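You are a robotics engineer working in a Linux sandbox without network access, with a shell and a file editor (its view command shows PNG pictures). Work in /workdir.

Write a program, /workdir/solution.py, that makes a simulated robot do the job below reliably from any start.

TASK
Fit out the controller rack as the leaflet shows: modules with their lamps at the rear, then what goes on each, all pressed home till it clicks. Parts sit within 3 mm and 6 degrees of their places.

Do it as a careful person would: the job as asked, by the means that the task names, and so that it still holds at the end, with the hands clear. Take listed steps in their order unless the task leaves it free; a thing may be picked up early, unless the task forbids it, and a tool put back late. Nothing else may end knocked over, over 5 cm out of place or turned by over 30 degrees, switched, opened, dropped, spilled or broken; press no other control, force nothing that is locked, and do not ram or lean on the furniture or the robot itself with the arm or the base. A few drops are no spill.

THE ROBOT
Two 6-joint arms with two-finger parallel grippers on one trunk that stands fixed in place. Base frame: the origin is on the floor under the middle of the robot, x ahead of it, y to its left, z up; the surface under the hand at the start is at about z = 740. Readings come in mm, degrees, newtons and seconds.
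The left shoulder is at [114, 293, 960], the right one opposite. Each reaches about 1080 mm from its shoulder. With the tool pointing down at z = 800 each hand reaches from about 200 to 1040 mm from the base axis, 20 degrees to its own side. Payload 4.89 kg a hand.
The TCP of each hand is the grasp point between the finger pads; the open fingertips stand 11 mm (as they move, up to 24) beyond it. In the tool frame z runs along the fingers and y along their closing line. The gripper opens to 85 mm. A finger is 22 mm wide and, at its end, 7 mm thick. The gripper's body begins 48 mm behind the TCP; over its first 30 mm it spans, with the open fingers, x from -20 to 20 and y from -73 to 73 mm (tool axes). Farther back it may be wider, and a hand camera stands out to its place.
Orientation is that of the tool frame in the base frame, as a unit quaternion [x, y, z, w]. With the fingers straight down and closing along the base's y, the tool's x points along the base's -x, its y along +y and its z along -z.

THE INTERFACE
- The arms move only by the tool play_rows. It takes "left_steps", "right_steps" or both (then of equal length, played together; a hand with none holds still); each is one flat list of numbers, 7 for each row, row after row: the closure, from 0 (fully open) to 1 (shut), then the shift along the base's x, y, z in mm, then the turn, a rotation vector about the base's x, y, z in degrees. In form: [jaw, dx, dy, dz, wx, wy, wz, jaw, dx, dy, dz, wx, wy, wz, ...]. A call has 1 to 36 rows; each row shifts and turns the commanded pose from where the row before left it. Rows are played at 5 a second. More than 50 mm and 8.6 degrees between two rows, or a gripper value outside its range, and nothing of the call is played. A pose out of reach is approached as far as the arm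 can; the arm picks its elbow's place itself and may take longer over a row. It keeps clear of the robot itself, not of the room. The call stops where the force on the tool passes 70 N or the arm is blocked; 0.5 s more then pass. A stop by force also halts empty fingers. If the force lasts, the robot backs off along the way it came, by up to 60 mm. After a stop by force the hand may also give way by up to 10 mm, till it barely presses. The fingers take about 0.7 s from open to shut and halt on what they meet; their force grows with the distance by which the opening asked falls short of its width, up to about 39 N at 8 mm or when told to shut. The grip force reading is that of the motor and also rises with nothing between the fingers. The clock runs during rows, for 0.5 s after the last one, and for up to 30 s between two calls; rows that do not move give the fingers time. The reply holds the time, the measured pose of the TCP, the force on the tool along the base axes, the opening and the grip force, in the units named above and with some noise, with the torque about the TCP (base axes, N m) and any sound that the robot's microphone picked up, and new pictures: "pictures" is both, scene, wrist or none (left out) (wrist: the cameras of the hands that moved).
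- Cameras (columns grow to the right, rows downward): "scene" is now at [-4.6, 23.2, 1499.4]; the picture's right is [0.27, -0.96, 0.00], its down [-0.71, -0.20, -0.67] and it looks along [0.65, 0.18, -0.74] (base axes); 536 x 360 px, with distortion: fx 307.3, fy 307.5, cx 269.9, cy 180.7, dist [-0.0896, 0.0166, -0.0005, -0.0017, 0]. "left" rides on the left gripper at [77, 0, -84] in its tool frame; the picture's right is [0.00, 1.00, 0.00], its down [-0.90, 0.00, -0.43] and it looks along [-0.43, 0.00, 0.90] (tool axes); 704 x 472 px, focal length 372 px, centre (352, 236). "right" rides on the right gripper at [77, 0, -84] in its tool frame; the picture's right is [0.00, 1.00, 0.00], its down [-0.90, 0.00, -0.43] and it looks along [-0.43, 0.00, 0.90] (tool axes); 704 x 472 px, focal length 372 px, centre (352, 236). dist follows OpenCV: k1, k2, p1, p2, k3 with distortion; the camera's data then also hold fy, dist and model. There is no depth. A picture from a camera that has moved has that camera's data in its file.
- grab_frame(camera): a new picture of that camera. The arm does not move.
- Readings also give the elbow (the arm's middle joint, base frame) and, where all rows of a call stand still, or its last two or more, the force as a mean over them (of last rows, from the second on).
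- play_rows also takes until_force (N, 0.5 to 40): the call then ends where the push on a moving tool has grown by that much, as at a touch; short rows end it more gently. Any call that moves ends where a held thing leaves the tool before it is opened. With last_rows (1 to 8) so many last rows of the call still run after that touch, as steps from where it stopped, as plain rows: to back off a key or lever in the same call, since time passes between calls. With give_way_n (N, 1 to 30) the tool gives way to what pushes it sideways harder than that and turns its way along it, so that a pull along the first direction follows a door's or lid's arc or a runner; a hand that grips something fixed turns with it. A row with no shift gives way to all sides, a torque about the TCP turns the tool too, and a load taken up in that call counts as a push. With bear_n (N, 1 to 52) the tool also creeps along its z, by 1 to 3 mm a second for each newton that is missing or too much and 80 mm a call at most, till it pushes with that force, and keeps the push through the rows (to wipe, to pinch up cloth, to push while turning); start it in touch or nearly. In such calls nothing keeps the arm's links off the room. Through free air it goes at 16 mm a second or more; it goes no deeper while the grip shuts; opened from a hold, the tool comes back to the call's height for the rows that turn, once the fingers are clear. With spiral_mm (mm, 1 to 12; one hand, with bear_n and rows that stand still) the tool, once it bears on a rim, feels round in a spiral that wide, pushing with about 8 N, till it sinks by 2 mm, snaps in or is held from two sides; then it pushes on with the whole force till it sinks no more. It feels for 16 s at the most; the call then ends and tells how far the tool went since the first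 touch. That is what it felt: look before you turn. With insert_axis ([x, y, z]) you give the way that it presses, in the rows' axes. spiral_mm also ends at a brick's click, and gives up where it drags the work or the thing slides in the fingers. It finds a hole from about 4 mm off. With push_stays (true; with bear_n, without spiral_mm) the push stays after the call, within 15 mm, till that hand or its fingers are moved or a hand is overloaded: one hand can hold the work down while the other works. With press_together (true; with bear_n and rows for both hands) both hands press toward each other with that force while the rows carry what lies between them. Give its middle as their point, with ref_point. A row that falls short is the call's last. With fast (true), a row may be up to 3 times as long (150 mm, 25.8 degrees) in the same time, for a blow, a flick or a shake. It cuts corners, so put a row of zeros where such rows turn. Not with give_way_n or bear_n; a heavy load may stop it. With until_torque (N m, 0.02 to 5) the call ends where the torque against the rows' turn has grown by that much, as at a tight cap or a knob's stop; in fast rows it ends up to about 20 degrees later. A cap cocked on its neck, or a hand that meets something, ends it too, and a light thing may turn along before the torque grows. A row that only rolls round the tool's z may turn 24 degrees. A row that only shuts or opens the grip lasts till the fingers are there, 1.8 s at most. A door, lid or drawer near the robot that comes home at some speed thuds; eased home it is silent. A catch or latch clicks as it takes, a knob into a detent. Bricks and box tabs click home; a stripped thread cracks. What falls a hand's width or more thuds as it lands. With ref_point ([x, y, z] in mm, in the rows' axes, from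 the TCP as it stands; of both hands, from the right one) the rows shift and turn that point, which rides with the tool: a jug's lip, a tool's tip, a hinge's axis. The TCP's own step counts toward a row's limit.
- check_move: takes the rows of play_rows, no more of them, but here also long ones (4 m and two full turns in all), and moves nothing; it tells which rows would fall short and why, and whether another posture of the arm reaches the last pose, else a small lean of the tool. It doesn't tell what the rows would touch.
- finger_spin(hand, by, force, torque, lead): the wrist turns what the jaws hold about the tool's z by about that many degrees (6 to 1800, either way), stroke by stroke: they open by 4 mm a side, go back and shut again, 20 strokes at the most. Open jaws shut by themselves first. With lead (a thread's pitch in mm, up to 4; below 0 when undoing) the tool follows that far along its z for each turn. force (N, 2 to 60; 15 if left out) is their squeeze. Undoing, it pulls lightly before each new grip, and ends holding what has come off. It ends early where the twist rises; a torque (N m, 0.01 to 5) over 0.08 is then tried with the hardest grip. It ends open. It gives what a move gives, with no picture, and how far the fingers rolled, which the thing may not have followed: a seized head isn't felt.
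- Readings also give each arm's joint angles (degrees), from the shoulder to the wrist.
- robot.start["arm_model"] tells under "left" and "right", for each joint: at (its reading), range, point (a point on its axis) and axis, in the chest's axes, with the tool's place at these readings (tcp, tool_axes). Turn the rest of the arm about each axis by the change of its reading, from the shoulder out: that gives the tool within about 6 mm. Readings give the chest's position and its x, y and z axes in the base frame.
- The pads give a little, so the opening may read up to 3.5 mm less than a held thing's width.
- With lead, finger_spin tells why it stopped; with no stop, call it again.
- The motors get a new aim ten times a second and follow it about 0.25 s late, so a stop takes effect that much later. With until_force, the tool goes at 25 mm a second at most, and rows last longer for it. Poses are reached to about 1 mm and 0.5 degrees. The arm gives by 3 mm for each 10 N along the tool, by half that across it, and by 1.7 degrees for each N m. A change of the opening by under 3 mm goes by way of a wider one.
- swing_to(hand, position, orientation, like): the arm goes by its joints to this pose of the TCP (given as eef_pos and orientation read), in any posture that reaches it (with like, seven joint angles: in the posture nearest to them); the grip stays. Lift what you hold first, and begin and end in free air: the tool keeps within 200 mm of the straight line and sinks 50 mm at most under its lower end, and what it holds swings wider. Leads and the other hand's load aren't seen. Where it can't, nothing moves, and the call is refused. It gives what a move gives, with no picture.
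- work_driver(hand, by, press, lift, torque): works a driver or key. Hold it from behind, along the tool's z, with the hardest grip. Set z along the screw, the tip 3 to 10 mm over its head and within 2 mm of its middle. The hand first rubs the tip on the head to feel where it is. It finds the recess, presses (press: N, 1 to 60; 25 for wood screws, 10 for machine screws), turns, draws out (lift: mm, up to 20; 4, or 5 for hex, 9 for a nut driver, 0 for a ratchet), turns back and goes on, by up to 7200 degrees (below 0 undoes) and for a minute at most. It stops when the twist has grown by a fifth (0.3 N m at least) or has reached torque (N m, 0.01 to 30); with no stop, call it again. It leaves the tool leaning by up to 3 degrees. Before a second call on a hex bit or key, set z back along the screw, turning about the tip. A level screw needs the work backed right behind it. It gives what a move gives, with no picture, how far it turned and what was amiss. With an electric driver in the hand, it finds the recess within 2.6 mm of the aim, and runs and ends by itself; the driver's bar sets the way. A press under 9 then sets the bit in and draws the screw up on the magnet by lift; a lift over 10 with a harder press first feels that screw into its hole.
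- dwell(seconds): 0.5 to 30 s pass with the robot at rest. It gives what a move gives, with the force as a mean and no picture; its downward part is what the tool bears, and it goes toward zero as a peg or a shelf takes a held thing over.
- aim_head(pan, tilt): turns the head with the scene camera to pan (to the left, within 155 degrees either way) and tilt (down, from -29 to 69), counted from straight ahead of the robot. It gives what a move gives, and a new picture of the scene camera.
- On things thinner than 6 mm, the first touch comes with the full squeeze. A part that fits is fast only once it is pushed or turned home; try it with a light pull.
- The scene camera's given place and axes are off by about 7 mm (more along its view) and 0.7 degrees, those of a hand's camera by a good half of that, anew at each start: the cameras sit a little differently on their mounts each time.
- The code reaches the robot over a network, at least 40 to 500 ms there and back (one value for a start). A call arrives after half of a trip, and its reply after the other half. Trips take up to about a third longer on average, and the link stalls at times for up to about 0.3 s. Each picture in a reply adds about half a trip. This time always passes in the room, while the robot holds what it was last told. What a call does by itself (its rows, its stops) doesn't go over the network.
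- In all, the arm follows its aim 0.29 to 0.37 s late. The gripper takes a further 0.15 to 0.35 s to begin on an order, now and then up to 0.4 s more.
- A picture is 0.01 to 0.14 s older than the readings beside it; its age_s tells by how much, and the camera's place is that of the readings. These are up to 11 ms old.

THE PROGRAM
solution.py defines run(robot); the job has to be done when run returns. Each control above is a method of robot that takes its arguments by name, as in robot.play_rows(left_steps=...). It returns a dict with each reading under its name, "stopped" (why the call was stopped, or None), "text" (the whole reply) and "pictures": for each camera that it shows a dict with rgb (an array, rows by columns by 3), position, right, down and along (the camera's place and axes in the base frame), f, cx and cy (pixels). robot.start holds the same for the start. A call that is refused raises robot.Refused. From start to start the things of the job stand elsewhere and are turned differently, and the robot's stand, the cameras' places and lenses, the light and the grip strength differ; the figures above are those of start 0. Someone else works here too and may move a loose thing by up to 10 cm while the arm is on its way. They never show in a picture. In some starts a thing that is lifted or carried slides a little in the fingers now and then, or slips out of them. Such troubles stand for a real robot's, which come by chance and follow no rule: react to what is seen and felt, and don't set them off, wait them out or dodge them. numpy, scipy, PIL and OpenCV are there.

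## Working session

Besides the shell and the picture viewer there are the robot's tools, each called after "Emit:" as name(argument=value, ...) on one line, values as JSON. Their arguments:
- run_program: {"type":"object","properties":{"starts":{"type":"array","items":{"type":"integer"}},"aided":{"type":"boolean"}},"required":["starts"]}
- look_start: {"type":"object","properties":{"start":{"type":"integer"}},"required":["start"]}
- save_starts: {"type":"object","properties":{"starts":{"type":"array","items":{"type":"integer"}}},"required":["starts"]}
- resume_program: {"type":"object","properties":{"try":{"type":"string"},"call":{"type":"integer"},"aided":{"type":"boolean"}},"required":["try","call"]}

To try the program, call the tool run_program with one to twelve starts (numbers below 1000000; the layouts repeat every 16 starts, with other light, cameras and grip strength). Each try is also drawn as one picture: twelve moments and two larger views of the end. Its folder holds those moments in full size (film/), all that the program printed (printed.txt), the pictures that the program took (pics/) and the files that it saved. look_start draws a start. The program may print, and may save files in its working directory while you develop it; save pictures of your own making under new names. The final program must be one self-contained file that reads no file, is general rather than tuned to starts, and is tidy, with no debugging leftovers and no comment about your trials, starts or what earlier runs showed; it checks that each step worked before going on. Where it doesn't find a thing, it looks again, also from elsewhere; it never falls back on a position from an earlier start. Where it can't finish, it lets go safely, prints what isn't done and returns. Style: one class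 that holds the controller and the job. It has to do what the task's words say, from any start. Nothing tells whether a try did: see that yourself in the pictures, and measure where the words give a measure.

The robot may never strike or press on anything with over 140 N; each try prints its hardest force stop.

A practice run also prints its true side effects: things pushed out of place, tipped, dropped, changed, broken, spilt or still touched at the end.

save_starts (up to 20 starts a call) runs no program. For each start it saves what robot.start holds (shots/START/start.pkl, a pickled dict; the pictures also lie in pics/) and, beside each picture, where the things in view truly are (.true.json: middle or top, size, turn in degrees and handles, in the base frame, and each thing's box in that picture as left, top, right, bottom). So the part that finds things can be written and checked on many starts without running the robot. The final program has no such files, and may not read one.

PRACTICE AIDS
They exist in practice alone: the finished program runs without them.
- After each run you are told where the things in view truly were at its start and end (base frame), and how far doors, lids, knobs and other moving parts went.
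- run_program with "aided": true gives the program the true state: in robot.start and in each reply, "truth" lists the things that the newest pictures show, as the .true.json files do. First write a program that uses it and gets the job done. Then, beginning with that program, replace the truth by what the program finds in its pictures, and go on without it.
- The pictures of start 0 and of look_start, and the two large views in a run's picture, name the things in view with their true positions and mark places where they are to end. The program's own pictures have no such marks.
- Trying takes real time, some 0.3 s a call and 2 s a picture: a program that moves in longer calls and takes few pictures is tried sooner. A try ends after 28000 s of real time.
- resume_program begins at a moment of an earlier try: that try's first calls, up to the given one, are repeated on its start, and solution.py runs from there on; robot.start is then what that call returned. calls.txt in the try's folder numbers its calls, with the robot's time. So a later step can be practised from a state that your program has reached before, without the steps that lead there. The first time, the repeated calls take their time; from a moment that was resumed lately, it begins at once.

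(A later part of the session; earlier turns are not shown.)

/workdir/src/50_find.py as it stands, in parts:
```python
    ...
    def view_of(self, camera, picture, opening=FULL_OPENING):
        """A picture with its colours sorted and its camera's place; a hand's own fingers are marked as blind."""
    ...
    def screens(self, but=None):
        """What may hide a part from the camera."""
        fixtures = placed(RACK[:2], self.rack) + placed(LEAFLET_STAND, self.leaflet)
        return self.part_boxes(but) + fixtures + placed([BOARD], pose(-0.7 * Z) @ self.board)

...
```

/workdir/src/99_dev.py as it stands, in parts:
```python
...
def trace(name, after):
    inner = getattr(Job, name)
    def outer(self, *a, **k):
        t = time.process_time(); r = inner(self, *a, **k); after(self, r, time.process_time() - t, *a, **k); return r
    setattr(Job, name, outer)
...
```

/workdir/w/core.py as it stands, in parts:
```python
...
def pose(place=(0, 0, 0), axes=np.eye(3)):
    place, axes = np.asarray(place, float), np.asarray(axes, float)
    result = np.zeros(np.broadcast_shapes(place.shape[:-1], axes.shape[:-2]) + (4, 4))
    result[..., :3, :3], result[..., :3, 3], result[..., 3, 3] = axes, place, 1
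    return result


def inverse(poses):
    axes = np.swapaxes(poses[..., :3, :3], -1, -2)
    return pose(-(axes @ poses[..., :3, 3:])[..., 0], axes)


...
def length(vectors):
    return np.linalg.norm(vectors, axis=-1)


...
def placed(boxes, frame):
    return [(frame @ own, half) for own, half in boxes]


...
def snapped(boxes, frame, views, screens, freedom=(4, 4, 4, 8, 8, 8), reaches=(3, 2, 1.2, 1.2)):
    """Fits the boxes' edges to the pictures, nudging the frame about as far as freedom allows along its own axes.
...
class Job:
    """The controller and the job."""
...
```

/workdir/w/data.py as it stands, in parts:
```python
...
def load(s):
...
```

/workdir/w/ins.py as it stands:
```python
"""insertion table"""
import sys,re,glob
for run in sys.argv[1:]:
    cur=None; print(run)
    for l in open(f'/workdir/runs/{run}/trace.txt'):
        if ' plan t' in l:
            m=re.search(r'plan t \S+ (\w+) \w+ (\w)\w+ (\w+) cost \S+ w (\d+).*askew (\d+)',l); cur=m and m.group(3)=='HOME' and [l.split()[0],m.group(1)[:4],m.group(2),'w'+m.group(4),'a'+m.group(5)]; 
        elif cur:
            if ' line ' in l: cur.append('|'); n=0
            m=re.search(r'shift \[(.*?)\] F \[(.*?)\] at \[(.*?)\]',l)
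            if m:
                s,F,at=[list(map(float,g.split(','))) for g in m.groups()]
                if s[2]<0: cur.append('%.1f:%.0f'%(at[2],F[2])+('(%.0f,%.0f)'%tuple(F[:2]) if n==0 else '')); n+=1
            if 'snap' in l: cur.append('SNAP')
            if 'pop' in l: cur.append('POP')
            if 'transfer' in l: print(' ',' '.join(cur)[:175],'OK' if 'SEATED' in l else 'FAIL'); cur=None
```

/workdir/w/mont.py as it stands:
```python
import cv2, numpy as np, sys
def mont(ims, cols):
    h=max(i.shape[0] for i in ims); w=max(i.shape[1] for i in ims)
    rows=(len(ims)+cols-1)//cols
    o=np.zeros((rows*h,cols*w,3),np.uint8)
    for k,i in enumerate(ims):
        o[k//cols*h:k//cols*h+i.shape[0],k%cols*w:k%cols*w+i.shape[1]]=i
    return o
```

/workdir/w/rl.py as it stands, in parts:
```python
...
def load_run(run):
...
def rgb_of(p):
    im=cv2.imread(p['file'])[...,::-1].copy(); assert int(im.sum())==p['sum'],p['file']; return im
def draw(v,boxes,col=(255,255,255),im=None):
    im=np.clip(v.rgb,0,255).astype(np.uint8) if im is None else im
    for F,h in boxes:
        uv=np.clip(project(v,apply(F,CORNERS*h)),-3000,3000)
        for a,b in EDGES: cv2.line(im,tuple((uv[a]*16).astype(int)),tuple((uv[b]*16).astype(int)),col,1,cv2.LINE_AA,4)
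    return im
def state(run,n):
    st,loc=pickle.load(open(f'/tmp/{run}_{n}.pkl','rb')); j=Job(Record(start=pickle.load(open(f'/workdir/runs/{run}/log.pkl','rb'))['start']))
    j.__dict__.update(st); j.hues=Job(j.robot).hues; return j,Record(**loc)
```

```bash
cd /workdir && python w/tv.py 012_start12 455 1200 | cut -c1-170; python w/tv.py 012_start12 560 600 full | cut -c1-170
```

```text
460.7 c266 p70 plan TB left HOME cost 4.3 w 12 askew 15 tilt 15/15 target [641,-147,837]
495.4 c287 p73 press False above 0.4
530.8 c312 p75 PRESS_ON TB True
544.2 c321 p79 plan TB left HOME cost 4.3 w 34 askew 0 tilt 0/0 target [640,-176,837]
574.2 c336 p82 ! {} ['pop'] [640.6,-175.3,862.7] [0,0.1,-0.1] 33.9
611.1 c363 p85 PRESS_ON power True
628.6 c377 p85 PRESS_ON processor True
647.1 c394 p85 PRESS_ON TB True
664.5 c410 p85 PRESS_ON TB True
686 c428 p85 PRESS_ON analogue True
705.3 c446 p85 PRESS_ON counter True
720 c455 p89 plan TB left HOME cost 4.4 w 34 askew 0 tilt 0/0 target [641,-205,837]
767.4 c482 p95 rack inp[-0.1,-0.5,2.0]/0.4,0,0,0
789.5 c500 p95 PRESS_ON TB True
803.3 c509 p99 plan TB left HOME cost 4.6 w 34 askew 0 tilt 0/0 target [641,-234,837]
876.2 c560 p106 LOST TB [483,-39,856]
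876.2 c560 p106 transfer TB False
886.4 c567 p109 surveyed t 1 []
895.2 c571 p111 plan TB left HOME cost 4.1 w 34 askew 0 tilt 0/0 target [641,-234,837]
933.4 c595 p116 rack inp[-5.4,-0.3,1.8]/-2.6,0,1,5 out[-11.9,-0.5,1.4]/-6.4,0,2,11 ana[-13.9,-2.5,4.2]/-7.2,-1,4,13 ter[-6.4,-1.2,0.7]/-6.6,-1,1,5 ter[-12.0,-1.9,11.2]/12
966 c624 p116 PRESS_ON TB True
990.8 c648 p116 PRESS_ON TB True
996.6 c653 p118 rack inp[-5.2,-0.2,2.0]/-2.6,0,1,5 out[-2.2,-0.1,1.7]/-1.4,0,0,2 ana[-0.2,1.5,1.6]/-0.2,1,1,2 ter[-6.2,-0.9,0.8]/-5.6,-1,1,5 ter[-2.7,-0.6,0.6]/-2.4,-1,1,
1021.2 c674 p118 PRESS_ON TB True
1026.9 c679 p120 rack inp[-5.1,-0.2,2.1]/-2.6,0,1,5 ana[-0.3,1.3,2.1]/-0.2,1,1,2 cou[-0.6,-0.5,2.1]/0,0,0,0 ter[-6.2,-1.0,1.4]/-5.6,-1,1,5 ter[-0.8,-1.1,5.8]/-0.4,0,0,1 t
1048.8 c697 p120 PRESS_ON TB True
1065.1 c712 p120 PRESS_ON TB True
1070.7 c717 p122 rack inp[-5.2,-0.4,1.8]/-2.6,0,1,5 cou[-0.5,-0.3,1.8]/0,0,0,0 ter[-6.0,-1.2,1.2]/-5.6,-1,1,5
1092.7 c735 p122 PRESS_ON TB True
1098.2 c740 p124 rack inp[-4.8,0.0,2.1]/-2.6,0,1,5 ter[-5.7,-1.1,1.2]/-5.6,-1,1,5
1105.4 c744 p126 plan cart left HOME cost 3.6 w 10 askew 0 tilt 0/0 target [641,-103,837]
1143.2 c766 p131 rack inp[-5.2,0.2,1.2]/-2.6,0,1,5 ter[-5.9,-0.7,0.6]/-5.6,-1,1,5
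1151.4 c770 p133 plan conn left HOME cost 3.5 w 14 askew 0 tilt 0/0 target [641,-48,837]
1184 c791 p138 rack inp[-5.0,-0.2,1.9]/-2.6,0,1,5 ter[-5.9,-0.8,0.7]/-5.6,-1,1,5
565.5 c330 p82 grip True t 0.5 match 0.77 [0,0.1,0] TB [642,-175,875] yaw -90 tilt 0 | err [-0.1,-0.1,0] dyaw 0.2 tt 1
570.5 c333 p82 line True [-0.2,0.3,0.7,-0.3,0.1,-0.1]
572.1 c334 p82 shift [0,0,-7.7] F [-1.6,0.8,2.2] at [-0.1,-0.5,4.1]
573 c335 p82 ! {} ['snap'] [640.7,-175.3,857.5] [-1.5,1.7,1.1] 33.9
573 c335 p82 shift [0,0,0.1] F [-1.5,1.7,1.1] at [0.2,0.4,0.6]
574.2 c336 p82 ! {} ['pop'] [640.6,-175.3,862.7] [0,0.1,-0.1] 33.9
574.2 c337 p83 grip True t 0.5 match 0.81 [0,0.1,0] TB [641,-176,842] yaw -90 tilt 0 | err [-0.1,0.2,0.3] dyaw 0.2 tt 0
577.1 c339 p83 line True [-0.1,0,-0.1,0.1,-0.2,0.1]
578.7 c340 p83 shift [0,0,-6.9] F [2.2,-0.1,0.7] at [-0.7,0,2.2]
579.7 c341 p83 ! {} ['snap'] [639.4,-175.5,857.6] [2,0.9,3.3] 33.9
579.7 c341 p83 shift [0.4,0,-2.2] F [2,0.9,3.3] at [-0.5,-0.1,0.5]
579.7 c341 p83 press True above 0.5
580.6 c342 p83 shift [0,0,0.7] F [2.9,0.7,3.2] at [-0.5,-0.1,0.5]
583.7 c344 p83 transfer TB True SEATED
591.2 c349 p85 rack
```

```bash
cd /workdir && python w/tv.py 012_start4 440 1300 | cut -c1-170; python w/tv.py 012_start4 445 470 full | cut -c1-170;  python w/tv.py 012_start4 825 850 full | cut -c1-170
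```

```text
447.1 c242 p64 plan counter left HOME cost 3.6 w 56 askew 15 tilt 15/15 target [696,-134,794]
464 c249 p66 TRAVEL FAILED left [696,-138,890] [-37.6,-473.6,73.9,0,0,0.1]
476.8 c254 p66 LOST counter [533,44,854]
476.8 c254 p66 transfer counter False
488 c261 p69 surveyed t 2 []
496.5 c265 p71 plan counter left HOME cost 3.6 w 56 askew 15 tilt 15/15 target [696,-134,794]
512.3 c272 p73 TRAVEL FAILED left [696,-139,891] [163.1,-195.4,85,0.1,-0.1,-0.2]
522.8 c277 p73 LOST counter [533,42,855]
522.8 c277 p73 transfer counter False
534.5 c284 p76 surveyed t 2 []
542.5 c288 p78 plan counter left HOME cost 4 w 56 askew 15 tilt 15/15 target [696,-134,794]
558.9 c295 p80 TRAVEL FAILED left [696,-139,891] [162.6,-193.5,84.4,0,-0.1,-0.5]
569.7 c300 p80 LOST counter [533,41,854]
569.7 c300 p80 transfer counter False
595.2 c309 p83 surveyed t 2 []
602.8 c313 p85 plan counter left HOME cost 1.2 w 56 askew 15 tilt 15/15 target [696,-134,794]
617.2 c320 p87 TRAVEL FAILED left [696,-137,891] [162.2,-192.7,82.2,0.1,0,-0.6]
628 c325 p87 LOST counter [500,10,854]
628 c325 p87 transfer counter False
647.9 c333 p90 surveyed t 2 []
656.7 c337 p92 plan counter left HOME cost 2.2 w 56 askew 15 tilt 15/15 target [696,-134,794]
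673.9 c344 p94 TRAVEL FAILED left [696,-136,890] [195.5,-161.4,83.2,0,-0.1,-1.2]
684.5 c349 p94 LOST counter [516,67,852]
684.5 c349 p94 transfer counter False
707.1 c357 p97 surveyed t 2 []
716.7 c361 p99 plan counter left HOME cost 2.2 w 56 askew 0 tilt 0/0 target [696,-134,794]
771.7 c393 p106 plan TB left HOME cost 3.5 w 12 askew 0 tilt 0/0 target [690,-47,836]
825.6 c421 p113 plan TB left HOME cost 4.4 w 34 askew 0 tilt 0/0 target [690,-76,836]
839.6 c428 p115 TRAVEL FAILED left [690,-72,895] [-76.8,-600.6,102.6,0.1,0,-115.7]
853.3 c433 p115 LOST TB [530,58,854]
853.3 c433 p115 transfer TB False
865.8 c440 p118 surveyed t 1 []
873.7 c444 p120 plan TB left HOME cost 4.3 w 34 askew 0 tilt 0/0 target [690,-76,836]
946 c490 p127 ! {} ['pop'] [529.8,56.7,790.8] [-0.7,-0.6,-0.2] 34
953.3 c494 p127 LOST TB [532,59,857]
953.3 c494 p127 transfer TB False
965.2 c501 p130 surveyed t 1 []
973.8 c505 p132 plan TB left HOME cost 3 w 34 askew 0 tilt 0/0 target [690,-76,836]
1015.2 c529 p137 rack pro[-7.8,-1.1,3.1]/-3.8,0,3,7 inp[-13.6,-6.2,4.9]/-6.6,-3,4,13 ter[-19.3,-7.2,5.8]/29.4,-1,0,0 ter[0.2,-2.1,6.1]/0.6,-1,0,0
1038.8 c545 p137 PRESS_ON power True
1067.7 c568 p137 PRESS_ON processor True
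1094.3 c591 p137 PRESS_ON TB False
1117.7 c611 p137 PRESS_ON TB True
1142.2 c629 p137 PRESS_ON analogue True
1162.5 c646 p137 PRESS_ON counter True
1171.2 c651 p139 rack inp[-7.3,-0.6,2.8]/-3.6,0,3,7 ter[-10.6,-1.7,-2.8]/-12.6,-1,2,59 ter[-0.3,-1.7,5.4]/-0.4,-1,0,0
1193 c667 p139 PRESS_ON TB False
1215.5 c686 p139 PRESS_ON TB True
1222.2 c691 p141 rack inp[-7.1,-0.9,4.0]/-3.6,0,3,7 ter[-8.4,-2.0,-2.2]/-11.6,-1,2,65 ter[-0.2,-2.1,6.4]/-0.4,-1,0,0
1242.4 c705 p141 PRESS_ON TB False
1266 c725 p141 PRESS_ON TB True
1272.7 c730 p143 rack inp[-7.3,-1.1,3.1]/-3.6,0,3,7 ter[-8.6,-2.0,-3.2]/-11.6,-1,2,65
1281.5 c734 p145 plan TB left HOME cost 4.1 w 34 askew 0 tilt 0/0 target [691,-105,836]
447.1 c242 p64 fit counter [733,339,781] yaw -90 tilt 0 | err [0,-0.5,-0.9] dyaw 0.3 tt 0 q 0.79 ev 1.08
447.1 c242 p64 plan t 0.2 counter left HOME cost 3.6 w 56 open 72 rel 66 askew 15 tilt 15/15 at [-1,0,-4] target [696,-134,794]
455.7 c245 p65 confirm True counter [733,340,781] yaw -90 tilt 0 | err [-0.2,0.1,-0.9] dyaw 0.3 tt 0 sup 0.82
462.2 c248 p66 pick True w 55.9 gf 29.8 ([0.2,0,0.9,0,-0.4,0],'counter [732,340,781] yaw -90 tilt 0 | err [0,0.1,-0.9] dyaw 0.3 tt 0')
464 c249 p66 TRAVEL FAILED left [696,-138,890] [-37.6,-473.6,73.9,0,0,0.1]
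825.6 c421 p113 fit TB [770,530,750] yaw 26 tilt 0 | err [0.1,-0.1,-0.9] dyaw -0.3 tt 0 q 0.95 ev 2.52
825.6 c421 p113 plan t 0.8 TB left HOME cost 4.4 w 34 open 50 rel 44 askew 0 tilt 0/0 at [-4,0,-2] target [690,-76,836]
832.1 c424 p114 confirm True TB [770,530,750] yaw 26 tilt 0 | err [0.3,-0.1,-0.9] dyaw -0.1 tt 0 sup 0.94
837.9 c427 p115 pick True w 33.9 gf 29.5 ([0.3,0,-0.3,0,0.4,0],'TB [770,530,750] yaw 26 tilt 0 | err [0.1,0.2,-0.9] dyaw 0.1 tt 0')
839.6 c428 p115 TRAVEL FAILED left [690,-72,895] [-76.8,-600.6,102.6,0.1,0,-115.7]
848.7 c430 p115 ! {'uf': 3} the force on the tool changed by as much [] [529.6,58.5,770.7] [0.4,-0.2,-0.6] 33.9
```

```bash
cd /workdir && python w/tv.py 012_start12 935 1022 full | grep -v rack | awk '{$2="";$3="";print}' | cut -c1-110 | sed 's/shift//; s/ at /@/' | paste - - | column -t -s$'\t' | cut -c1-170; python w/tv.py 012_start12 822 877 full | cut -c1-150
```

```text
824.9 c518 p102 grip True t 0.4 match 0.74 [0,0,0] TB [641,-234,875] yaw -90 tilt 0 | err [0.6,-0.4,-0.2] dyaw 0.1 tt 1
831.7 c523 p102 line True [0.6,-0.4,0.1,-0.2,-0.2,0.4]
833.2 c524 p102 shift [0,0,-7.1] F [-2.5,1.2,7] at [0.5,-0.2,4.6]
834.2 c525 p102 shift [0,0,2.8] F [-2.9,-0.4,2.4] at [0.4,0,4.5]
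835.3 c527 p103 grip True t 0.4 match 0.80 [0,0,0] TB [642,-235,844] yaw -89 tilt 0 | err [0.2,-0.7,-0.6] dyaw -0.4 tt 1
839.3 c530 p103 line True [0.3,-0.1,0.4,0.2,0.3,0.1]
840.8 c531 p103 shift [0,0,-7.4] F [-0.8,1,6] at [-2,-0.3,4.8]
841.8 c532 p103 shift [0,0,2.2] F [0,1.8,2.8] at [-1.7,-0.2,4.6]
843 c534 p104 grip True t 0.4 match 0.78 [0,0,0] TB [639,-234,845] yaw -90 tilt 0 | err [0.6,-0.5,-0.3] dyaw 0.1 tt 0
846.7 c537 p104 line True [0.3,0,-0.1,-0.2,-0.2,-0.1]
848.3 c538 p104 shift [0,0,-6.9] F [-1.5,0,7.2] at [0.2,1.6,4.8]
849.2 c539 p104 shift [0,0,2.9] F [-0.2,-0.1,1.6] at [-0.2,1.3,4.6]
850.4 c541 p105 grip True t 0.5 match 0.81 [0,0,0] TB [641,-233,845] yaw -90 tilt 0 | err [0.3,-0.9,-0.6] dyaw 0 tt 1
854.2 c544 p105 line True [0.1,-0.1,0.6,0.2,0,0]
855.8 c545 p105 shift [0,0,-7.6] F [-1,0.3,8.3] at [0.2,-2.1,6]
856.8 c546 p105 shift [0,0,3.5] F [-0.5,-0.2,4.4] at [0.4,-2.2,6.1]
857.9 c548 p106 grip True t 0.4 match 0.78 [0,0,0] TB [641,-237,846] yaw -90 tilt 0 | err [-0.1,-0.6,-0.4] dyaw 0.1 tt 0
863.6 c553 p106 line True [0.4,0.6,0.6,-0.2,-0.3,-0.1]
865.1 c554 p106 shift [0,0,-7.6] F [-0.7,-0.7,6.6] at [2.8,0.2,5.4]
866.1 c555 p106 shift [0,0,2.5] F [1.7,0.7,2.9] at [2.6,-0.1,5.5]
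871.8 c557 p106 ! {'uf': 3} the force on the tool changed by as much [] [482.9,-39.6,776.4] [0.5,-0.6,0.4] 34.1
876.2 c560 p106 LOST TB [483,-39,856]
876.2 c560 p106 transfer TB Falsebash: column: command not found
```

```bash
cd /workdir && for s in 1 2 7; do echo == $s; python w/tv.py 012_start$s | grep -v "PRESS_ON\|surveyed\|transfer.*False\|calib" | awk '{$2="";$3="";print}' | cut -c1-130; done | head -150
```

```text
== 1
124   plan analogue left bench cost 4.6 w 56 askew 30 tilt 26/30 target [575,-28,771]
135.2   plan analogue left bench cost 4.6 w 56 askew 30 tilt 27/30 target [575,-28,771]
175.5   transfer analogue True
187.6   plan power left HOME cost 3.2 w 56 askew 0 tilt 0/0 target [745,3,795]
246   plan processor left HOME cost 3.2 w 56 askew 0 tilt 0/0 target [745,-52,795]
334.2   LOST processor [582,-156,853]
354.3   plan processor left HOME cost 3.2 w 56 askew 0 tilt 0/0 target [745,-52,795]
408.6   plan input left HOME cost 3.4 w 56 askew 0 tilt 0/0 target [745,-96,795]
485.8   plan output left HOME cost 3.7 w 56 askew 0 tilt 0/0 target [745,-125,795]
556.1   plan analogue left HOME cost 3.6 w 56 askew 0 tilt 0/0 target [745,-153,795]
571.6   TRAVEL FAILED left [745,-153,896] [170.9,-124.3,83.4,0.2,0.2,59.7]
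582.4   LOST analogue [576,-27,852]
604.8   plan analogue left HOME cost 3.6 w 56 askew 0 tilt 0/0 target [745,-153,795]
621.3   TRAVEL FAILED left [745,-153,898] [171.1,-127.3,83.8,0.1,0,59.5]
630.5   LOST analogue [574,-28,851]
652.5   plan analogue left HOME cost 3.9 w 56 askew 0 tilt 0/0 target [745,-153,795]
667.7   TRAVEL FAILED left [745,-154,898] [172.1,-128,83.3,0,-0.1,59.1]
676.9   LOST analogue [582,-37,852]
708.7   plan analogue left HOME cost 1.7 w 56 askew 0 tilt 0/0 target [745,-153,795]
724.4   TRAVEL FAILED left [745,-154,897] [162.1,-116.1,83.3,0.1,0,58.6]
733.5   LOST analogue [566,-21,851]
760.9   plan analogue left HOME cost 2.4 w 56 askew 0 tilt 0/0 target [745,-153,795]
776.3   TRAVEL FAILED left [745,-155,895] [179.9,-136.3,82.6,0,-0.1,58.7]
785.5   LOST analogue [567,-22,853]
816.9   plan analogue left HOME cost 2.2 w 56 askew 0 tilt 0/0 target [745,-153,795]
832.8   TRAVEL FAILED left [745,-154,895] [176.8,-130.6,81.7,0.2,0.1,58.3]
841.9   LOST analogue [565,-20,852]
870.9   plan analogue left HOME cost 2.3 w 56 askew 0 tilt 0/0 target [745,-153,795]
886.6   TRAVEL FAILED left [745,-154,897] [180.2,-132.9,83.6,0.1,-0.1,58]
895.6   LOST analogue [567,-20,853]
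922   plan analogue left HOME cost 1.6 w 56 askew 0 tilt 0/0 target [745,-153,795]
938   TRAVEL FAILED left [745,-154,896] [177.5,-135.6,83.6,0,-0.2,57.9]
947.2   LOST analogue [567,-21,850]
971.2   plan analogue left HOME cost 1.6 w 56 askew 0 tilt 0/0 target [745,-153,795]
986.7   TRAVEL FAILED left [745,-153,896] [177,-130.3,83.4,0.1,-0.1,57.8]
996.9   LOST analogue [567,-18,851]
1019.7   plan analogue left HOME cost 2.5 w 56 askew 0 tilt 0/0 target [745,-153,795]
1034.7   TRAVEL FAILED left [745,-153,896] [179,-135.1,82.6,0.2,0,57.7]
1045   LOST analogue [568,-19,851]
1066.5   plan analogue left HOME cost 2.8 w 56 askew 0 tilt 0/0 target [745,-153,795]
1082.2   TRAVEL FAILED left [745,-154,895] [178.4,-134.2,81.6,0.1,0,57.7]
1091.3   LOST analogue [583,-37,852]
1117.2   plan analogue left HOME cost 0.8 w 56 askew 0 tilt 0/0 target [745,-153,795]
1132.9   TRAVEL FAILED left [745,-153,896] [163.1,-116.2,83.5,0.1,-0.3,57.7]
1142   LOST analogue [568,-20,852]
1168.1   plan counter left HOME cost 3.6 w 56 askew 15 tilt 15/15 target [745,-182,795]
1222.7   plan TB left bench cost 3.9 w 34 askew 90 tilt 0/0 target [583,-148,746]
1265   transfer TB True
1276.1   plan TB left bench cost 10.2 w 34 askew 45 tilt 45/45 target [583,-148,751]
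1313.8   transfer TB True
1322.6   plan TB left HOME cost 3.6 w 12 askew 0 tilt 0/0 target [740,-96,837]
1362.2   rack pro[0.3,-0.9,2.2]/0.2,0,0,0 out[-0.7,-0.9,2.0]/-0.4,0,0,1 ter[0.1,-1.8,1.2]/0.4,-1,0,0
1434.2   plan TB left HOME cost 4.5 w 34 askew 0 tilt 0/0 target [740,-124,837]
1476.8   rack ter[0.3,-1.7,0.8]/0.4,-1,0,0
1485.1   plan TB right HOME cost 4.3 w 12 askew 0 tilt 0/0 target [740,-182,836]
1535   rack ter[-0.2,-1.8,0.6]/0.4,-1,0,0 ter[-1.0,-1.5,0.2]/-1,-1,0,1
1535   CAPPED
== 2
126.8   plan power left HOME cost 3.2 w 44 askew 0 tilt 0/0 target [695,-49,795]
180.8   plan processor left HOME cost 3.2 w 56 askew 0 tilt 0/0 target [695,-104,795]
265.6   plan input left HOME cost 3.5 w 56 askew 0 tilt 0/0 target [695,-147,795]
375.2   plan output left bench cost 4.5 w 56 askew 105 tilt 15/15 target [533,-112,751]
415.6   transfer output True
429.8   plan output left bench cost 7.6 w 56 askew 45 tilt 45/45 target [533,-112,771]
462.2   transfer output True
471.9   plan output left HOME cost 3.5 w 56 askew 0 tilt 0/0 target [695,-176,795]
531.3   plan analogue left HOME cost 3.5 w 56 askew 0 tilt 0/0 target [695,-205,795]
547.6   TRAVEL FAILED left [695,-205,897] [-37.2,-259.1,75.5,-0.1,-0.5,-0.1]
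561.2   LOST analogue [534,-112,852]
580.1   plan analogue left HOME cost 3.5 w 56 askew 0 tilt 0/0 target [695,-205,795]
596.9   TRAVEL FAILED left [695,-206,896] [161,-93.3,83.4,-0.1,0,-0.1]
607.6   LOST analogue [532,-112,852]
626.8   plan analogue left HOME cost 4.1 w 56 askew 0 tilt 0/0 target [695,-205,795]
641.3   TRAVEL FAILED left [695,-206,897] [163.1,-93.7,81.6,0,-0.4,-0.1]
652   LOST analogue [533,-111,852]
679.7   plan analogue left HOME cost 1.4 w 56 askew 0 tilt 0/0 target [695,-205,795]
694   TRAVEL FAILED left [695,-205,898] [162.2,-93.3,82.8,-0.1,0.2,-0.3]
704.2   LOST analogue [501,-105,853]
731.2   plan analogue left HOME cost 2.2 w 56 askew 0 tilt 0/0 target [695,-205,795]
747.2   TRAVEL FAILED left [695,-205,899] [193.9,-101.1,83.9,-0.1,0.2,-0.9]
759.4   LOST analogue [500,89,853]
791.4   plan analogue left HOME cost 2.1 w 56 askew 0 tilt 0/0 target [695,-205,795]
804.6   TRAVEL FAILED left [695,-206,898] [195.9,-292.8,83.1,-0.1,0.2,-0.6]
816.4   LOST analogue [510,-105,853]
843.1   plan analogue left HOME cost 2.2 w 56 askew 0 tilt 0/0 target [695,-205,795]
859.5   TRAVEL FAILED left [695,-205,897] [186.3,-100.5,82.2,0,0.1,-0.9]
870.1   LOST analogue [516,-105,852]
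896.5   plan analogue left HOME cost 0.4 w 56 askew 0 tilt 0/0 target [695,-205,795]
913.1   TRAVEL FAILED left [695,-205,897] [179.4,-101.1,82.4,0,-0.2,-0.9]
924.9   LOST analogue [501,87,852]
949.8   plan analogue left HOME cost 1.3 w 56 askew 0 tilt 0/0 target [695,-205,795]
966.3   TRAVEL FAILED left [695,-203,897] [194.4,-290.8,82.1,0,0,-0.8]
977.4   LOST analogue [500,-102,853]
1000.3   plan analogue left HOME cost 1.4 w 56 askew 0 tilt 0/0 target [695,-205,795]
1017.2   TRAVEL FAILED left [695,-205,898] [195.4,-102.2,82.9,-0.1,0.1,-0.7]
1027.4   LOST analogue [518,-103,852]
1047.8   plan analogue left HOME cost 1.8 w 56 askew 0 tilt 0/0 target [695,-205,795]
1061.6   TRAVEL FAILED left [695,-204,897] [179.4,-100.4,82.8,0,0.1,-1]
1071.5   LOST analogue [536,-113,852]
1094.2   plan analogue left HOME cost 0.9 w 56 askew 0 tilt 0/0 target [695,-205,795]
1107.1   TRAVEL FAILED left [695,-205,896] [159.5,-90.9,81.7,-0.1,0.4,-1]
1117.1   LOST analogue [517,-101,852]
1140.8   plan counter left bench cost 3.3 w 56 askew 0 tilt 0/0 target [501,88,771]
1175.2   transfer counter True
1187.8   plan counter left HOME cost 3.6 w 56 askew 15 tilt 15/15 target [695,-234,795]
1242.8   plan TB left HOME cost 3.5 w 12 askew 0 tilt 0/0 target [691,-147,837]
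1305.3   plan TB left HOME cost 4.7 w 34 askew 0 tilt 0/0 target [691,-177,837]
1338.6   press False above -5.2
1393   plan TB left HOME cost 4.2 w 12 askew 15 tilt 15/15 target [691,-234,837]
1436.4   press False above -3
1526.4   plan cart left bench cost 3.7 w 10 askew 0 tilt 0/0 target [501,88,751]
1567   transfer cart True
1567   CAPPED
== 7
112.9   plan power left HOME cost 3.2 w 44 askew 0 tilt 0/0 target [645,-47,795]
172   plan processor left HOME cost 3.2 w 56 askew 0 tilt 0/0 target [645,-102,795]
234.3   rack pro[0.8,-1.4,1.1]/0.2,0,1,1
248.8   plan input left bench cost 4.1 w 56 askew 90 tilt 0/0 target [467,-143,751]
286.9   transfer input True
298.2   plan input right bench cost 9 w 56 askew 60 tilt 30/60 target [467,-143,771]
335.2   transfer input True
348.5   plan input left HOME cost 3.5 w 56 askew 0 tilt 0/0 target [645,-146,795]
396.3   rack pro[0.7,-1.2,1.3]/0.2,0,1,1
403.5   plan output left HOME cost 3.6 w 56 askew 0 tilt 0/0 target [645,-175,795]
477.3   rack pro[0.6,-1.2,1.3]/0.2,0,1,1
484   plan analogue left HOME cost 3.6 w 56 askew 0 tilt 0/0 target [645,-204,795]
561.2   LOST analogue [467,-143,851]
580.1   plan analogue left HOME cost 3.6 w 56 askew 0 tilt 0/0 target [645,-204,795]
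627.4   rack inp[-5.4,-0.5,1.2]/-2.6,0,1,5 out[-11.0,-0.7,1.3]/-5.4,0,2,11
683   rack out[2.9,-0.5,1.0]/1.6,0,0,3
722.8   plan counter left HOME cost 3.6 w 56 askew 0 tilt 0/0 target [645,-232,795]
798.8   LOST counter [468,-145,851]
817.5   plan counter left HOME cost 3.6 w 56 askew 0 tilt 0/0 target [645,-232,795]
863.2   rack inp[-3.1,-0.5,0.6]/-1.6,0,0,3 out[-9.8,-0.8,1.7]/-5.4,0,1,10 ana[-12.9,-3.8,4.5]/-7.2,-2,4,12
947.3   rack ana[4.8,-0.3,0.8]/2.8,0,1,4
986.3   plan TB left HOME cost 3.5 w 12 askew 0 tilt 0/0 target [641,-146,837]
1039.5   plan TB left HOME cost 4.4 w 34 askew 0 tilt 0/0 target [640,-175,837]
1059.4   ! {} the held thing left the tool; the comman ['thud'] [658.1,-6.9,912.9] [0.1,1.3,0.2] 0
1059.4   TRAVEL FAILED left [640,-176,897] [-17.7,-169,-15.8,-0.1,0.2,117]
1059.4   LOST TB [658,-7,913]
1079.8   plan TB left bench cost 10 w 22 askew 90 tilt 45/45 target [467,-143,746]
1120.1   transfer TB True
1129.3   plan TB left bench cost 3.9 w 22 askew 90 tilt 0/0 target [467,-143,746]
1166.9   transfer TB True
1179.4   plan TB right bench cost 10.7 w 34 askew 30 tilt 60/30 target [467,-143,751]
1201.1   LOST TB [466,-144,745]
1201.1   pick False w 50.2 gf 0 False
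1231.9   plan TB right bench cost 11.1 w 34 askew 45 tilt 45/45 target [467,-143,751]
1271   transfer TB True
```

```bash
cd /workdir && python w/tv.py 012_start12 935 1022 full | grep -v rack | awk '{$1="";$2="";$3="";print}' | cut -c1-110 | sed 's/shift//; s/ at /@/; s/^ *//' | paste - - | cut -c1-170; python w/ins.py 012_start2 012_start7 012_start1| grep -v "a[0-9]* FAIL" | cut -c1-170; python - <<'E'
import pickle
D=pickle.load(open('/workdir/runs/012_start12/log.pkl','rb'))
for n,k,r in D['log'][51:56]:
    print(n,[ (a,b) for a,b in r.items() if 'force' in a and 'left' in a], [l for l in r['text'].splitlines() if 'mean' in l])
E
```

```text
line True [0.4,0.3,0.2,-0.1,0,0.2]	[0,0,-2.5] F [-0.7,-0.1,1]@[639.7,-163.8,883.3]
[0,0,-2.5] F [-0.6,0,-0.6]@[639.8,-163.8,881.1]	[0,0,-2.5] F [-0.4,-0.2,0.8]@[639.9,-163.7,878.8]
[0,0,-2.5] F [0.2,-0.6,0.1]@[639.7,-163.8,875.8]	[0,0,-2.5] F [1,0.7,-0.5]@[639.8,-163.7,873.6]
[0,0,-2.5] F [-0.8,0.6,3.6]@[639.8,-163.7,873.4]	[0,0,-2.5] F [-1.2,0.7,8.8]@[639.8,-163.8,873.1]
[1.5,-1.5,-0.7] F [-3.2,1.2,9.3]@[640,-165.8,873.4]	[1.5,-1.5,-0.7] F [-5,1.5,10.7]@[641.1,-167.1,873.3]
[0.4,-1.5,-0.7] F [-4.9,0.1,13.4]@[641.7,-169.4,873.3]	[-0.2,-1.5,-0.7] F [-5.4,-0.2,15.1]@[641.8,-170.4,873.4]
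[-0.3,-1.5,-0.7] F [-5.6,3.6,15.3]@[641.4,-171.3,873.2]	[0.1,-1.5,-0.7] F [-4.4,5.7,15.5]@[641.3,-172.6,873.1]
[0.2,-1.5,-0.7] F [-5.2,2.4,18.1]@[641.6,-175.1,873.1]	[-0.1,-0.7,-2.5] F [-5.4,0.3,21.1]@[641,-176.5,872.4]
[0.5,0.7,-2.5] F [-7.4,-0.2,25.4]@[641,-176.9,872.2]	[0.5,1.1,-0.7] F [-8.7,-2.4,26]@[640.9,-176.6,872.1]
[0.6,0.8,-2.5] F [-10.6,-3.3,30.9]@[640.7,-175.7,871.9]	[0.8,-0.1,-2.5] F [-13.8,-2.4,33.1]@[640.8,-175.8,871.9]
[0.7,0,-2.5] F [-16.3,-3.1,40.4]@[641.2,-176.5,871.9]	[0,0,21.1] F [-1.8,-0.8,3]@[644,-172.9,872.5]
PRESS_ON TB True	line True [-0.2,0.1,1.2,0,0,0.2]
[0,0,-2.5] F [0,0.2,0.5]@[637.6,-190.5,880]	[0,0,-2.5] F [0.5,-1.2,-0.1]@[637.4,-190.5,877.2]
[0,0,-2.5] F [-0.2,-1.3,0.6]@[637.3,-190.5,875]	[0,0,-2.5] F [-0.5,1.2,5.6]@[637.3,-190.5,874.9]
[1.5,-1.5,-0.7] F [-3.6,0.9,5.8]@[638.6,-191.9,874.9]	[1.5,-1.5,-0.7] F [-3.7,1.4,7.8]@[639.6,-194.4,874.9]
[1.5,-1.5,-0.7] F [-3.3,0.4,9.2]@[641.6,-196.3,875.4]	[-0.1,-1.5,-0.7] F [-1.2,0.4,10.8]@[641.8,-197.6,875.1]
[-0.3,-1.5,-0.7] F [-3,0,10.6]@[641.6,-198.6,875]	[-0.1,-1.5,-0.7] F [-2.6,0.3,12.3]@[641.8,-200.5,874.5]
[-0.3,-1.5,-0.7] F [-2,0.2,11.8]@[640.9,-201.4,874.4]	[0.6,-1.5,-0.7] F [-3,-0.8,13]@[641.7,-203,874.2]
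[-0.2,-1.5,-0.7] F [-3.1,1.3,13.1]@[641.2,-204.8,873.7]	[0.3,0.2,-2.5] F [-6.2,1.8,18.6]@[640.4,-205.2,873.4]
[1.1,0.6,-0.7] F [-8.9,1.8,19.1]@[640.6,-205.1,873.3]	[0.9,0.5,-0.7] F [-9.2,1,20.6]@[641.1,-204.2,872.9]
[0.4,-0.4,-2.5] F [-12.5,4.5,26.5]@[641.3,-204.5,872.7]	[0.2,-0.1,-2.5] F [-12.2,3.8,30.2]@[641.2,-204.5,872.7]
[0,0,15.5] F [-2.9,-0.4,3]@[644.2,-203.7,873.2]	PRESS_ON TB True
line True [-0.5,0,0.6,0,0.1,0]	[0,0,-2.5] F [-0.8,0.8,0.5]@[640.6,-172.8,873.5]
[0,0,-2.5] F [0.5,-0.2,3.6]@[640.6,-173.2,872.5]	[0,0,-2.5] F [-0.5,0.5,7.3]@[640.5,-173.5,872.4]
[1,-1.5,-0.7] F [-4.3,-0.2,9]@[640.8,-174.7,872.3]	[0.7,-1.1,-0.7] F [-4.4,0.2,9.5]@[640.9,-175.9,872.1]
[0.6,0.1,-2.5] F [-6.7,1.1,15.6]@[641.1,-176.2,872.1]	[0.4,0.4,-2.5] F [-6.7,0.2,18.3]@[641,-176.1,872.1]
[0.5,0.3,-2.5] F [-9.3,-0.6,21.6]@[641.2,-176,872]	[0.3,0.2,-2.5] F [-10.9,0.2,27.5]@[641.2,-176,872]
[0.3,0.2,-2.5] F [-11.2,0.4,31.2]@[641.2,-176.2,871.9]	[0.3,0.4,-2.5] F [-13.7,1.8,37]@[641.3,-176.3,871.9]
[0.2,0.5,-2.5] F [-14.2,-0.2,40.5]@[641.1,-176,871.8]	[0,0,21.2] F [-1.9,-0.8,1.8]@[643.9,-173,872.2]
PRESS_ON TB True	
012_start2
  126.8 powe l w44 a0 | 5.3:5(-2,2) 4.8:9 4.3:10 3.8:14 3.1:16 SNAP -0.5:13 OK
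  180.8 proc l w56 a0 | 5.9:5(-6,3) | 5.9:4(1,5) | 6.4:7(-0,-1) | 5.5:4(-2,1) 5.0:9 4.2:10 3.6:14 3.2:16 SNAP -0.4:13 OK
  265.6 inpu l w56 a0 | 6.1:7(-5,0) | 5.9:6(1,2) | 5.7:7(-0,-2) 5.2:11 4.1:13 3.6:15 2.2:18 0.7:18 SNAP -3.0:15 OK
  471.9 outp l w56 a0 | 5.7:6(-1,1) 5.3:9 4.0:12 3.5:14 3.3:17 SNAP -1.2:13 OK
  1187.8 coun l w56 a15 | 5.5:8(-1,0) 5.1:10 4.0:13 3.1:16 1.8:18 SNAP -2.0:13 OK
  1242.8 term l w12 a0 | 3.9:5(-1,1) | 1.4:0(1,-0) 0.7:2 SNAP -0.4:4 OK
  1305.3 term l w34 a0 | SNAP 0.3:2(-0,1) 0.3:8 0.3:11 0.1:14 -0.1:20 -1.4:20 -5.2:18 OK
  1393.0 term l w12 a15 | SNAP 0.4:0(-2,2) 0.4:4 0.4:7 0.4:11 0.5:13 0.4:16 0.3:18 -0.4:22 -3.0:21 OK
012_start7
  112.9 powe l w44 a0 | 5.8:6(-7,4) | 5.5:7(-0,1) 5.1:10 4.0:12 3.5:14 SNAP -0.0:14 OK
  172.0 proc l w56 a0 | 5.9:7(-5,2) | 4.5:3(4,-2) 4.1:6 3.5:10 2.4:12 1.9:16 SNAP -0.9:14 OK
  348.5 inpu l w56 a0 | 5.6:6(-0,2) 5.2:12 4.0:14 3.5:16 3.3:18 SNAP 0.0:16 OK
  403.5 outp l w56 a0 | 5.8:5(2,2) | 6.1:7(-7,0) | 6.3:6(3,-2) | 5.6:7(-3,2) 5.2:10 4.7:12 4.2:16 3.3:18 SNAP 0.1:17 OK
  484.0 anal l w56 a0 | 6.3:6(-2,-0) | 6.1:6(2,0) | 6.4:6(-2,4) | 6.4:6(1,-3) | 6.8:9(-4,1) FAIL
  580.1 anal l w56 a0 | 5.3:6(2,-2) 4.9:9 4.2:11 3.5:15 3.0:18 SNAP -0.5:16 OK
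  722.8 coun l w56 a0 | 5.9:8(-2,3) | 6.0:7(-1,-1) | 6.2:5(2,0) | 6.8:9(-5,2) | 6.1:8(-4,3) FAIL
  817.5 coun l w56 a0 | 5.7:7(-2,1) 5.2:10 4.7:11 3.9:14 3.3:17 SNAP -0.1:14 OK
  986.3 term l w12 a0 | 4.0:4(-2,0) | 3.5:3(1,-0) 0.9:2 SNAP -0.0:4 OK
  1282.4 term l w34 a0 | 2.3:-1(-0,0) 1.1:2 SNAP 0.4:4 OK
  1333.0 term l w34 a0 | 3.8:5(-0,1) | 4.5:5(-1,-1) | 4.5:7(2,-1) | 4.7:7(0,2) | 5.4:8(-1,0) FAIL
  1469.8 term l w34 a0 | 1.2:1(0,1) SNAP 0.3:3 OK
012_start1
  187.6 powe l w56 a0 | 5.5:4(3,-2) 5.1:8 4.2:12 3.7:15 3.0:17 SNAP -0.3:14 OK
  246.0 proc l w56 a0 | 6.4:5(1,-0) | 7.5:9(-4,1) | 6.5:5(5,0) | 5.9:6(-1,-5) | 7.4:7(-1,5) FAIL
  354.3 proc l w56 a0 | 5.7:5(2,-2) 5.0:7 4.3:10 3.8:13 3.0:16 SNAP -0.0:12 OK
  408.6 inpu l w56 a0 | 6.3:6(-2,4) | 5.8:7(-1,-2) | 5.7:6(1,-0) 5.3:10 4.4:11 3.4:16 3.0:18 SNAP 0.2:16 OK
  485.8 outp l w56 a0 | 5.9:7(0,1) | 5.4:6(0,-2) 5.2:7 4.7:12 3.7:13 3.2:17 SNAP -0.4:14 OK
  1168.1 coun l w56 a15 | 5.8:6(-4,-0) 5.1:9 4.8:11 3.9:12 3.4:16 2.9:19 SNAP -0.4:17 OK
  1322.6 term l w12 a0 | 1.6:2(-1,-1) SNAP 0.4:4 OK
  1434.2 term l w34 a0 | 1.0:1(0,-1) SNAP -0.0:2 OK
  1485.1 term r w12 a0 | 2.4:1(1,-0) 0.7:1 SNAP -0.2:4 OK
grab_frame [] []
play_rows [('left_force', [0.3, 0.2, 0.8]), ('left_grasp_force', 0.1)] []
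play_rows [('left_force', [-0.1, -0.2, 0.0]), ('left_mean force', [0.08, 0.07, 0.11]), ('left_grasp_force', 30.1)] ['left_mean force: [0.08, 0.07, 0.11]', 'right_mean force: [-0.12, 0.07, 0.12]']
grab_frame [] []
play_rows [('left_force', [1.0, -0.4, -1.4]), ('left_grasp_force', 30.5)] []
```

```bash
cd /workdir && cat > w/rk.py <<'E'
import sys,re,glob,numpy as np
R={}
for f in sorted(glob.glob(f'/workdir/runs/{sys.argv[1]}_start*/trace.txt')):
    M=[];T=[]
    for l in open(f):
        if ' rack t' in l:
            for n,o,t in re.findall(r'(\w{3})\[([^\]]*)\](?:/(\S+))?',l):
                o=list(map(float,o.split(','))); t=list(map(float,t.split(','))) if t else [0]*4
                if t[2]==0 and t[3]<=1 and abs(t[0])<1.3: (T if n in('ter','mem') or (n=='pow' and l.count('pow')==2 and l.rfind('pow['+','.join(map(str,o)))>50) else M).append(o+t[:2])
    M=np.array(M);T=np.array(T).reshape(-1,5); ok=T[T[:,2]<3]
    print(f.split('/')[-2],'mod',len(M),M.mean(0).round(1),M.std(0).round(1)[:3],'top',len(T),'false',len(T)-len(ok),*( [ok.mean(0).round(1),ok.std(0).round(1)[:3]] if len(ok) else []))
E
python w/rk.py 012; cat w/replay.py; ls runs/012_start0/pics | sed -n 200,230p | grep png | tr '\n' ' '
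```

```text
012_start0 mod 93 [-0.1 -0.5  0.5  0.1  0. ] [0.3 0.4 0.4] top 48 false 4 [-0.1 -0.9  0.3  0.2 -0.9] [0.4 0.4 0.6]
012_start1 mod 35 [-0.1 -0.7  1.2  0.1  0. ] [0.4 0.3 0.4] top 7 false 0 [-0.1 -1.6  0.6  0.3 -1. ] [0.4 0.2 0.3]
012_start12 mod 87 [-0.1 -0.4  0.8 -0.   0. ] [0.3 0.5 0.6] top 31 false 1 [ 0.  -0.6  0.2 -0.1 -0.7] [0.2 0.4 0.3]
012_start2 mod 40 [ 0.1 -0.4  0.5  0.2  0. ] [0.4 0.4 0.6] top 11 false 0 [ 0.1 -1.1  0.4  0.1 -1. ] [0.4 0.4 0.3]
012_start3 mod 99 [-0.1 -0.4  0.7  0.2  0. ] [0.4 0.4 0.5] top 37 false 5 [ 0.1 -0.9  0.1  0.2 -1.1] [0.2 0.3 0.4]
012_start4 mod 81 [-0.1 -0.7  0.5  0.1  0. ] [0.3 0.3 0.5] top 31 false 7 [-0.1 -0.9  0.3  0.2 -0.5] [0.2 0.4 0.3]
012_start7 mod 51 [ 0.2 -0.8  0.8  0.2 -0. ] [0.4 0.3 0.4] top 5 false 0 [ 0.2 -1.3  0.2  0.3 -1. ] [0.3 0.1 0.3]
012_start9 mod 3 [-0.9 -0.1  0.1  0.1  0. ] [0.1 0.1 0.1] top 0 false 0
"""replay.py RUN N... : replays a run offline with its own solution.py and pickles the job's state before call N+1"""
import sys,os,pickle,inspect; sys.path.insert(0,'/workdir/w')
import rl
run=sys.argv[1]; marks=set(map(int,sys.argv[2:])); D=rl.load_run(run)
G={'__name__':'sol'}; exec(compile(open(f'/workdir/runs/{run}/solution.py').read(),'sol','exec'),G)
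class Done(BaseException): pass
class Fake:
    start=D['start']; n=0
    class Refused(Exception): pass
    def __getattr__(self,name):
        def call(**kw):
            if self.n in marks:
                loc={}
                for f in inspect.stack()[::-1]:
                    loc.update({k:v for k,v in f.frame.f_locals.items() if k in('plan','part','views','view')})
                st={k:v for k,v in job.__dict__.items() if k not in('robot','overview')}
                for v in loc.get('views',[]): v.__dict__.pop('cells',None)
                pickle.dump((st,loc),open(f'/tmp/{run}_{self.n}.pkl','wb')); print('saved',self.n,flush=True)
                if self.n==max(marks): raise Done
            n,k,r=D['log'][self.n]; self.n+=1
            assert n==name,(self.n,n,name)
            r=dict(r); r['pictures']={c:dict(p,rgb=rl.rgb_of(p)) for c,p in r['pictures'].items()}
            return r
        return call
G['PROXY']=G['Proxy'](Fake()); job=G['Job'](G['PROXY'])
try: job.work()
except Done: pass
410_left.png 423_left.png 425_left.png 427_left.png 429_left.png 432_left.png 435_left.png 438_left.png 450_left.png 452_left.png 475_left.png 477_left.png 497_left.png 499_left.png 524_left.png 526_left.png 
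```

```bash
cd /workdir/w && export OMP_NUM_THREADS=1 OPENBLAS_NUM_THREADS=1 && (python replay.py 012_start0 45 & python replay.py 012_start3 45; wait; python replay.py 012_start4 45 & python replay.py 012_start12 45; wait) && cat > t14.py <<'E'
from rl import *
import re
def fresh(run):
    j0,loc=state(run,45); D=load_run(run); j=Job(j0.robot)
    for k in 'rack racks level bench board leaflet bare clutter mounts gains heading hand'.split(): setattr(j,k,getattr(j0,k))
    def V(k):
        q=D['pics'][k]; w=[r[q['cam']+'_grip_width'] for n,_,r in D['log'][:q['call']] if 'left_grip_width' in r][-1]
        v=j.view_of(q['cam'],dict(q,rgb=rgb_of(q)),min(w,85)); v.truth=q['truth']; return v
    return j,D,V
def inspections(run):
    for l in open(f'/workdir/runs/{run}/trace.txt'):
        if ' rack t' in l: yield float(l.split()[0]),int(l.split()[2][1:]),re.findall(r'(\w{3})\[([^\]]*)\](?:/(\S+))?',l)
def seat_all(j,truth):
    for p in j.parts:
        c=(j.rack@p.seat)[:3,3]+3*Z*p.is_module
        T=[t for t in truth if t['name']==p.name and length(c-t['centre'])<14]
        p.seated=bool(T); p.frame=j.rack@p.seat if T else None; p.true=T and T[0]['centre']-c
if __name__=='__main__':
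    j,D,V=fresh('012_start0'); vs=[V(106),V(107)]; seat_all(j,vs[0].truth+vs[1].truth); ims=[None,None]
    for p in j.parts[6:]:
        if p.seated:
            out=[]
            for z in (0,3,6):
                F,s=snapped(p.boxes,j.rack@pose(z*Z)@p.seat,vs,j.screens(p),(1,1,3,3,3,2)); out.append(((inverse(j.rack)@F-p.seat)[:3,3].round(1).tolist(),round(s,2)))
            print(p.name,out)
    ims=[draw(v,[b for p in j.parts[6:] if p.seated for b in placed(p.boxes,p.frame)]) for v in vs]
    cv2.imwrite('/tmp/m.png',np.hstack([cv2.resize(i[60:330,80:620],None,fx=1.4,fy=1.4,interpolation=cv2.INTER_CUBIC) for i in ims])[...,::-1])
E
python t14.py
```

```text
saved 45
saved 45
saved 45
saved 45
terminal block [([-0.4, -1.1, 0.2], np.float64(0.8)), ([-0.4, -1.1, 0.2], np.float64(0.8)), ([0.0, -1.3, 3.5], np.float64(0.79))]
terminal block [([-0.5, -0.6, 0.2], np.float64(0.74)), ([-0.5, -0.2, 0.2], np.float64(0.85)), ([0.1, -0.8, 3.1], np.float64(0.75))]
terminal block [([0.0, -1.4, 0.4], np.float64(0.74)), ([0.1, -0.7, 0.5], np.float64(0.77)), ([-0.7, -1.7, 6.0], np.float64(0.76))]
terminal block [([-0.2, -0.6, 0.2], np.float64(0.9)), ([-0.2, -0.6, 0.2], np.float64(0.9)), ([-1.1, -1.3, 6.2], np.float64(0.61))]
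memory cartridge [([-0.4, -0.9, 0.2], np.float64(0.62)), ([-0.4, -1.0, 0.2], np.float64(0.65)), ([-0.7, -0.9, 0.2], np.float64(0.64))]
```

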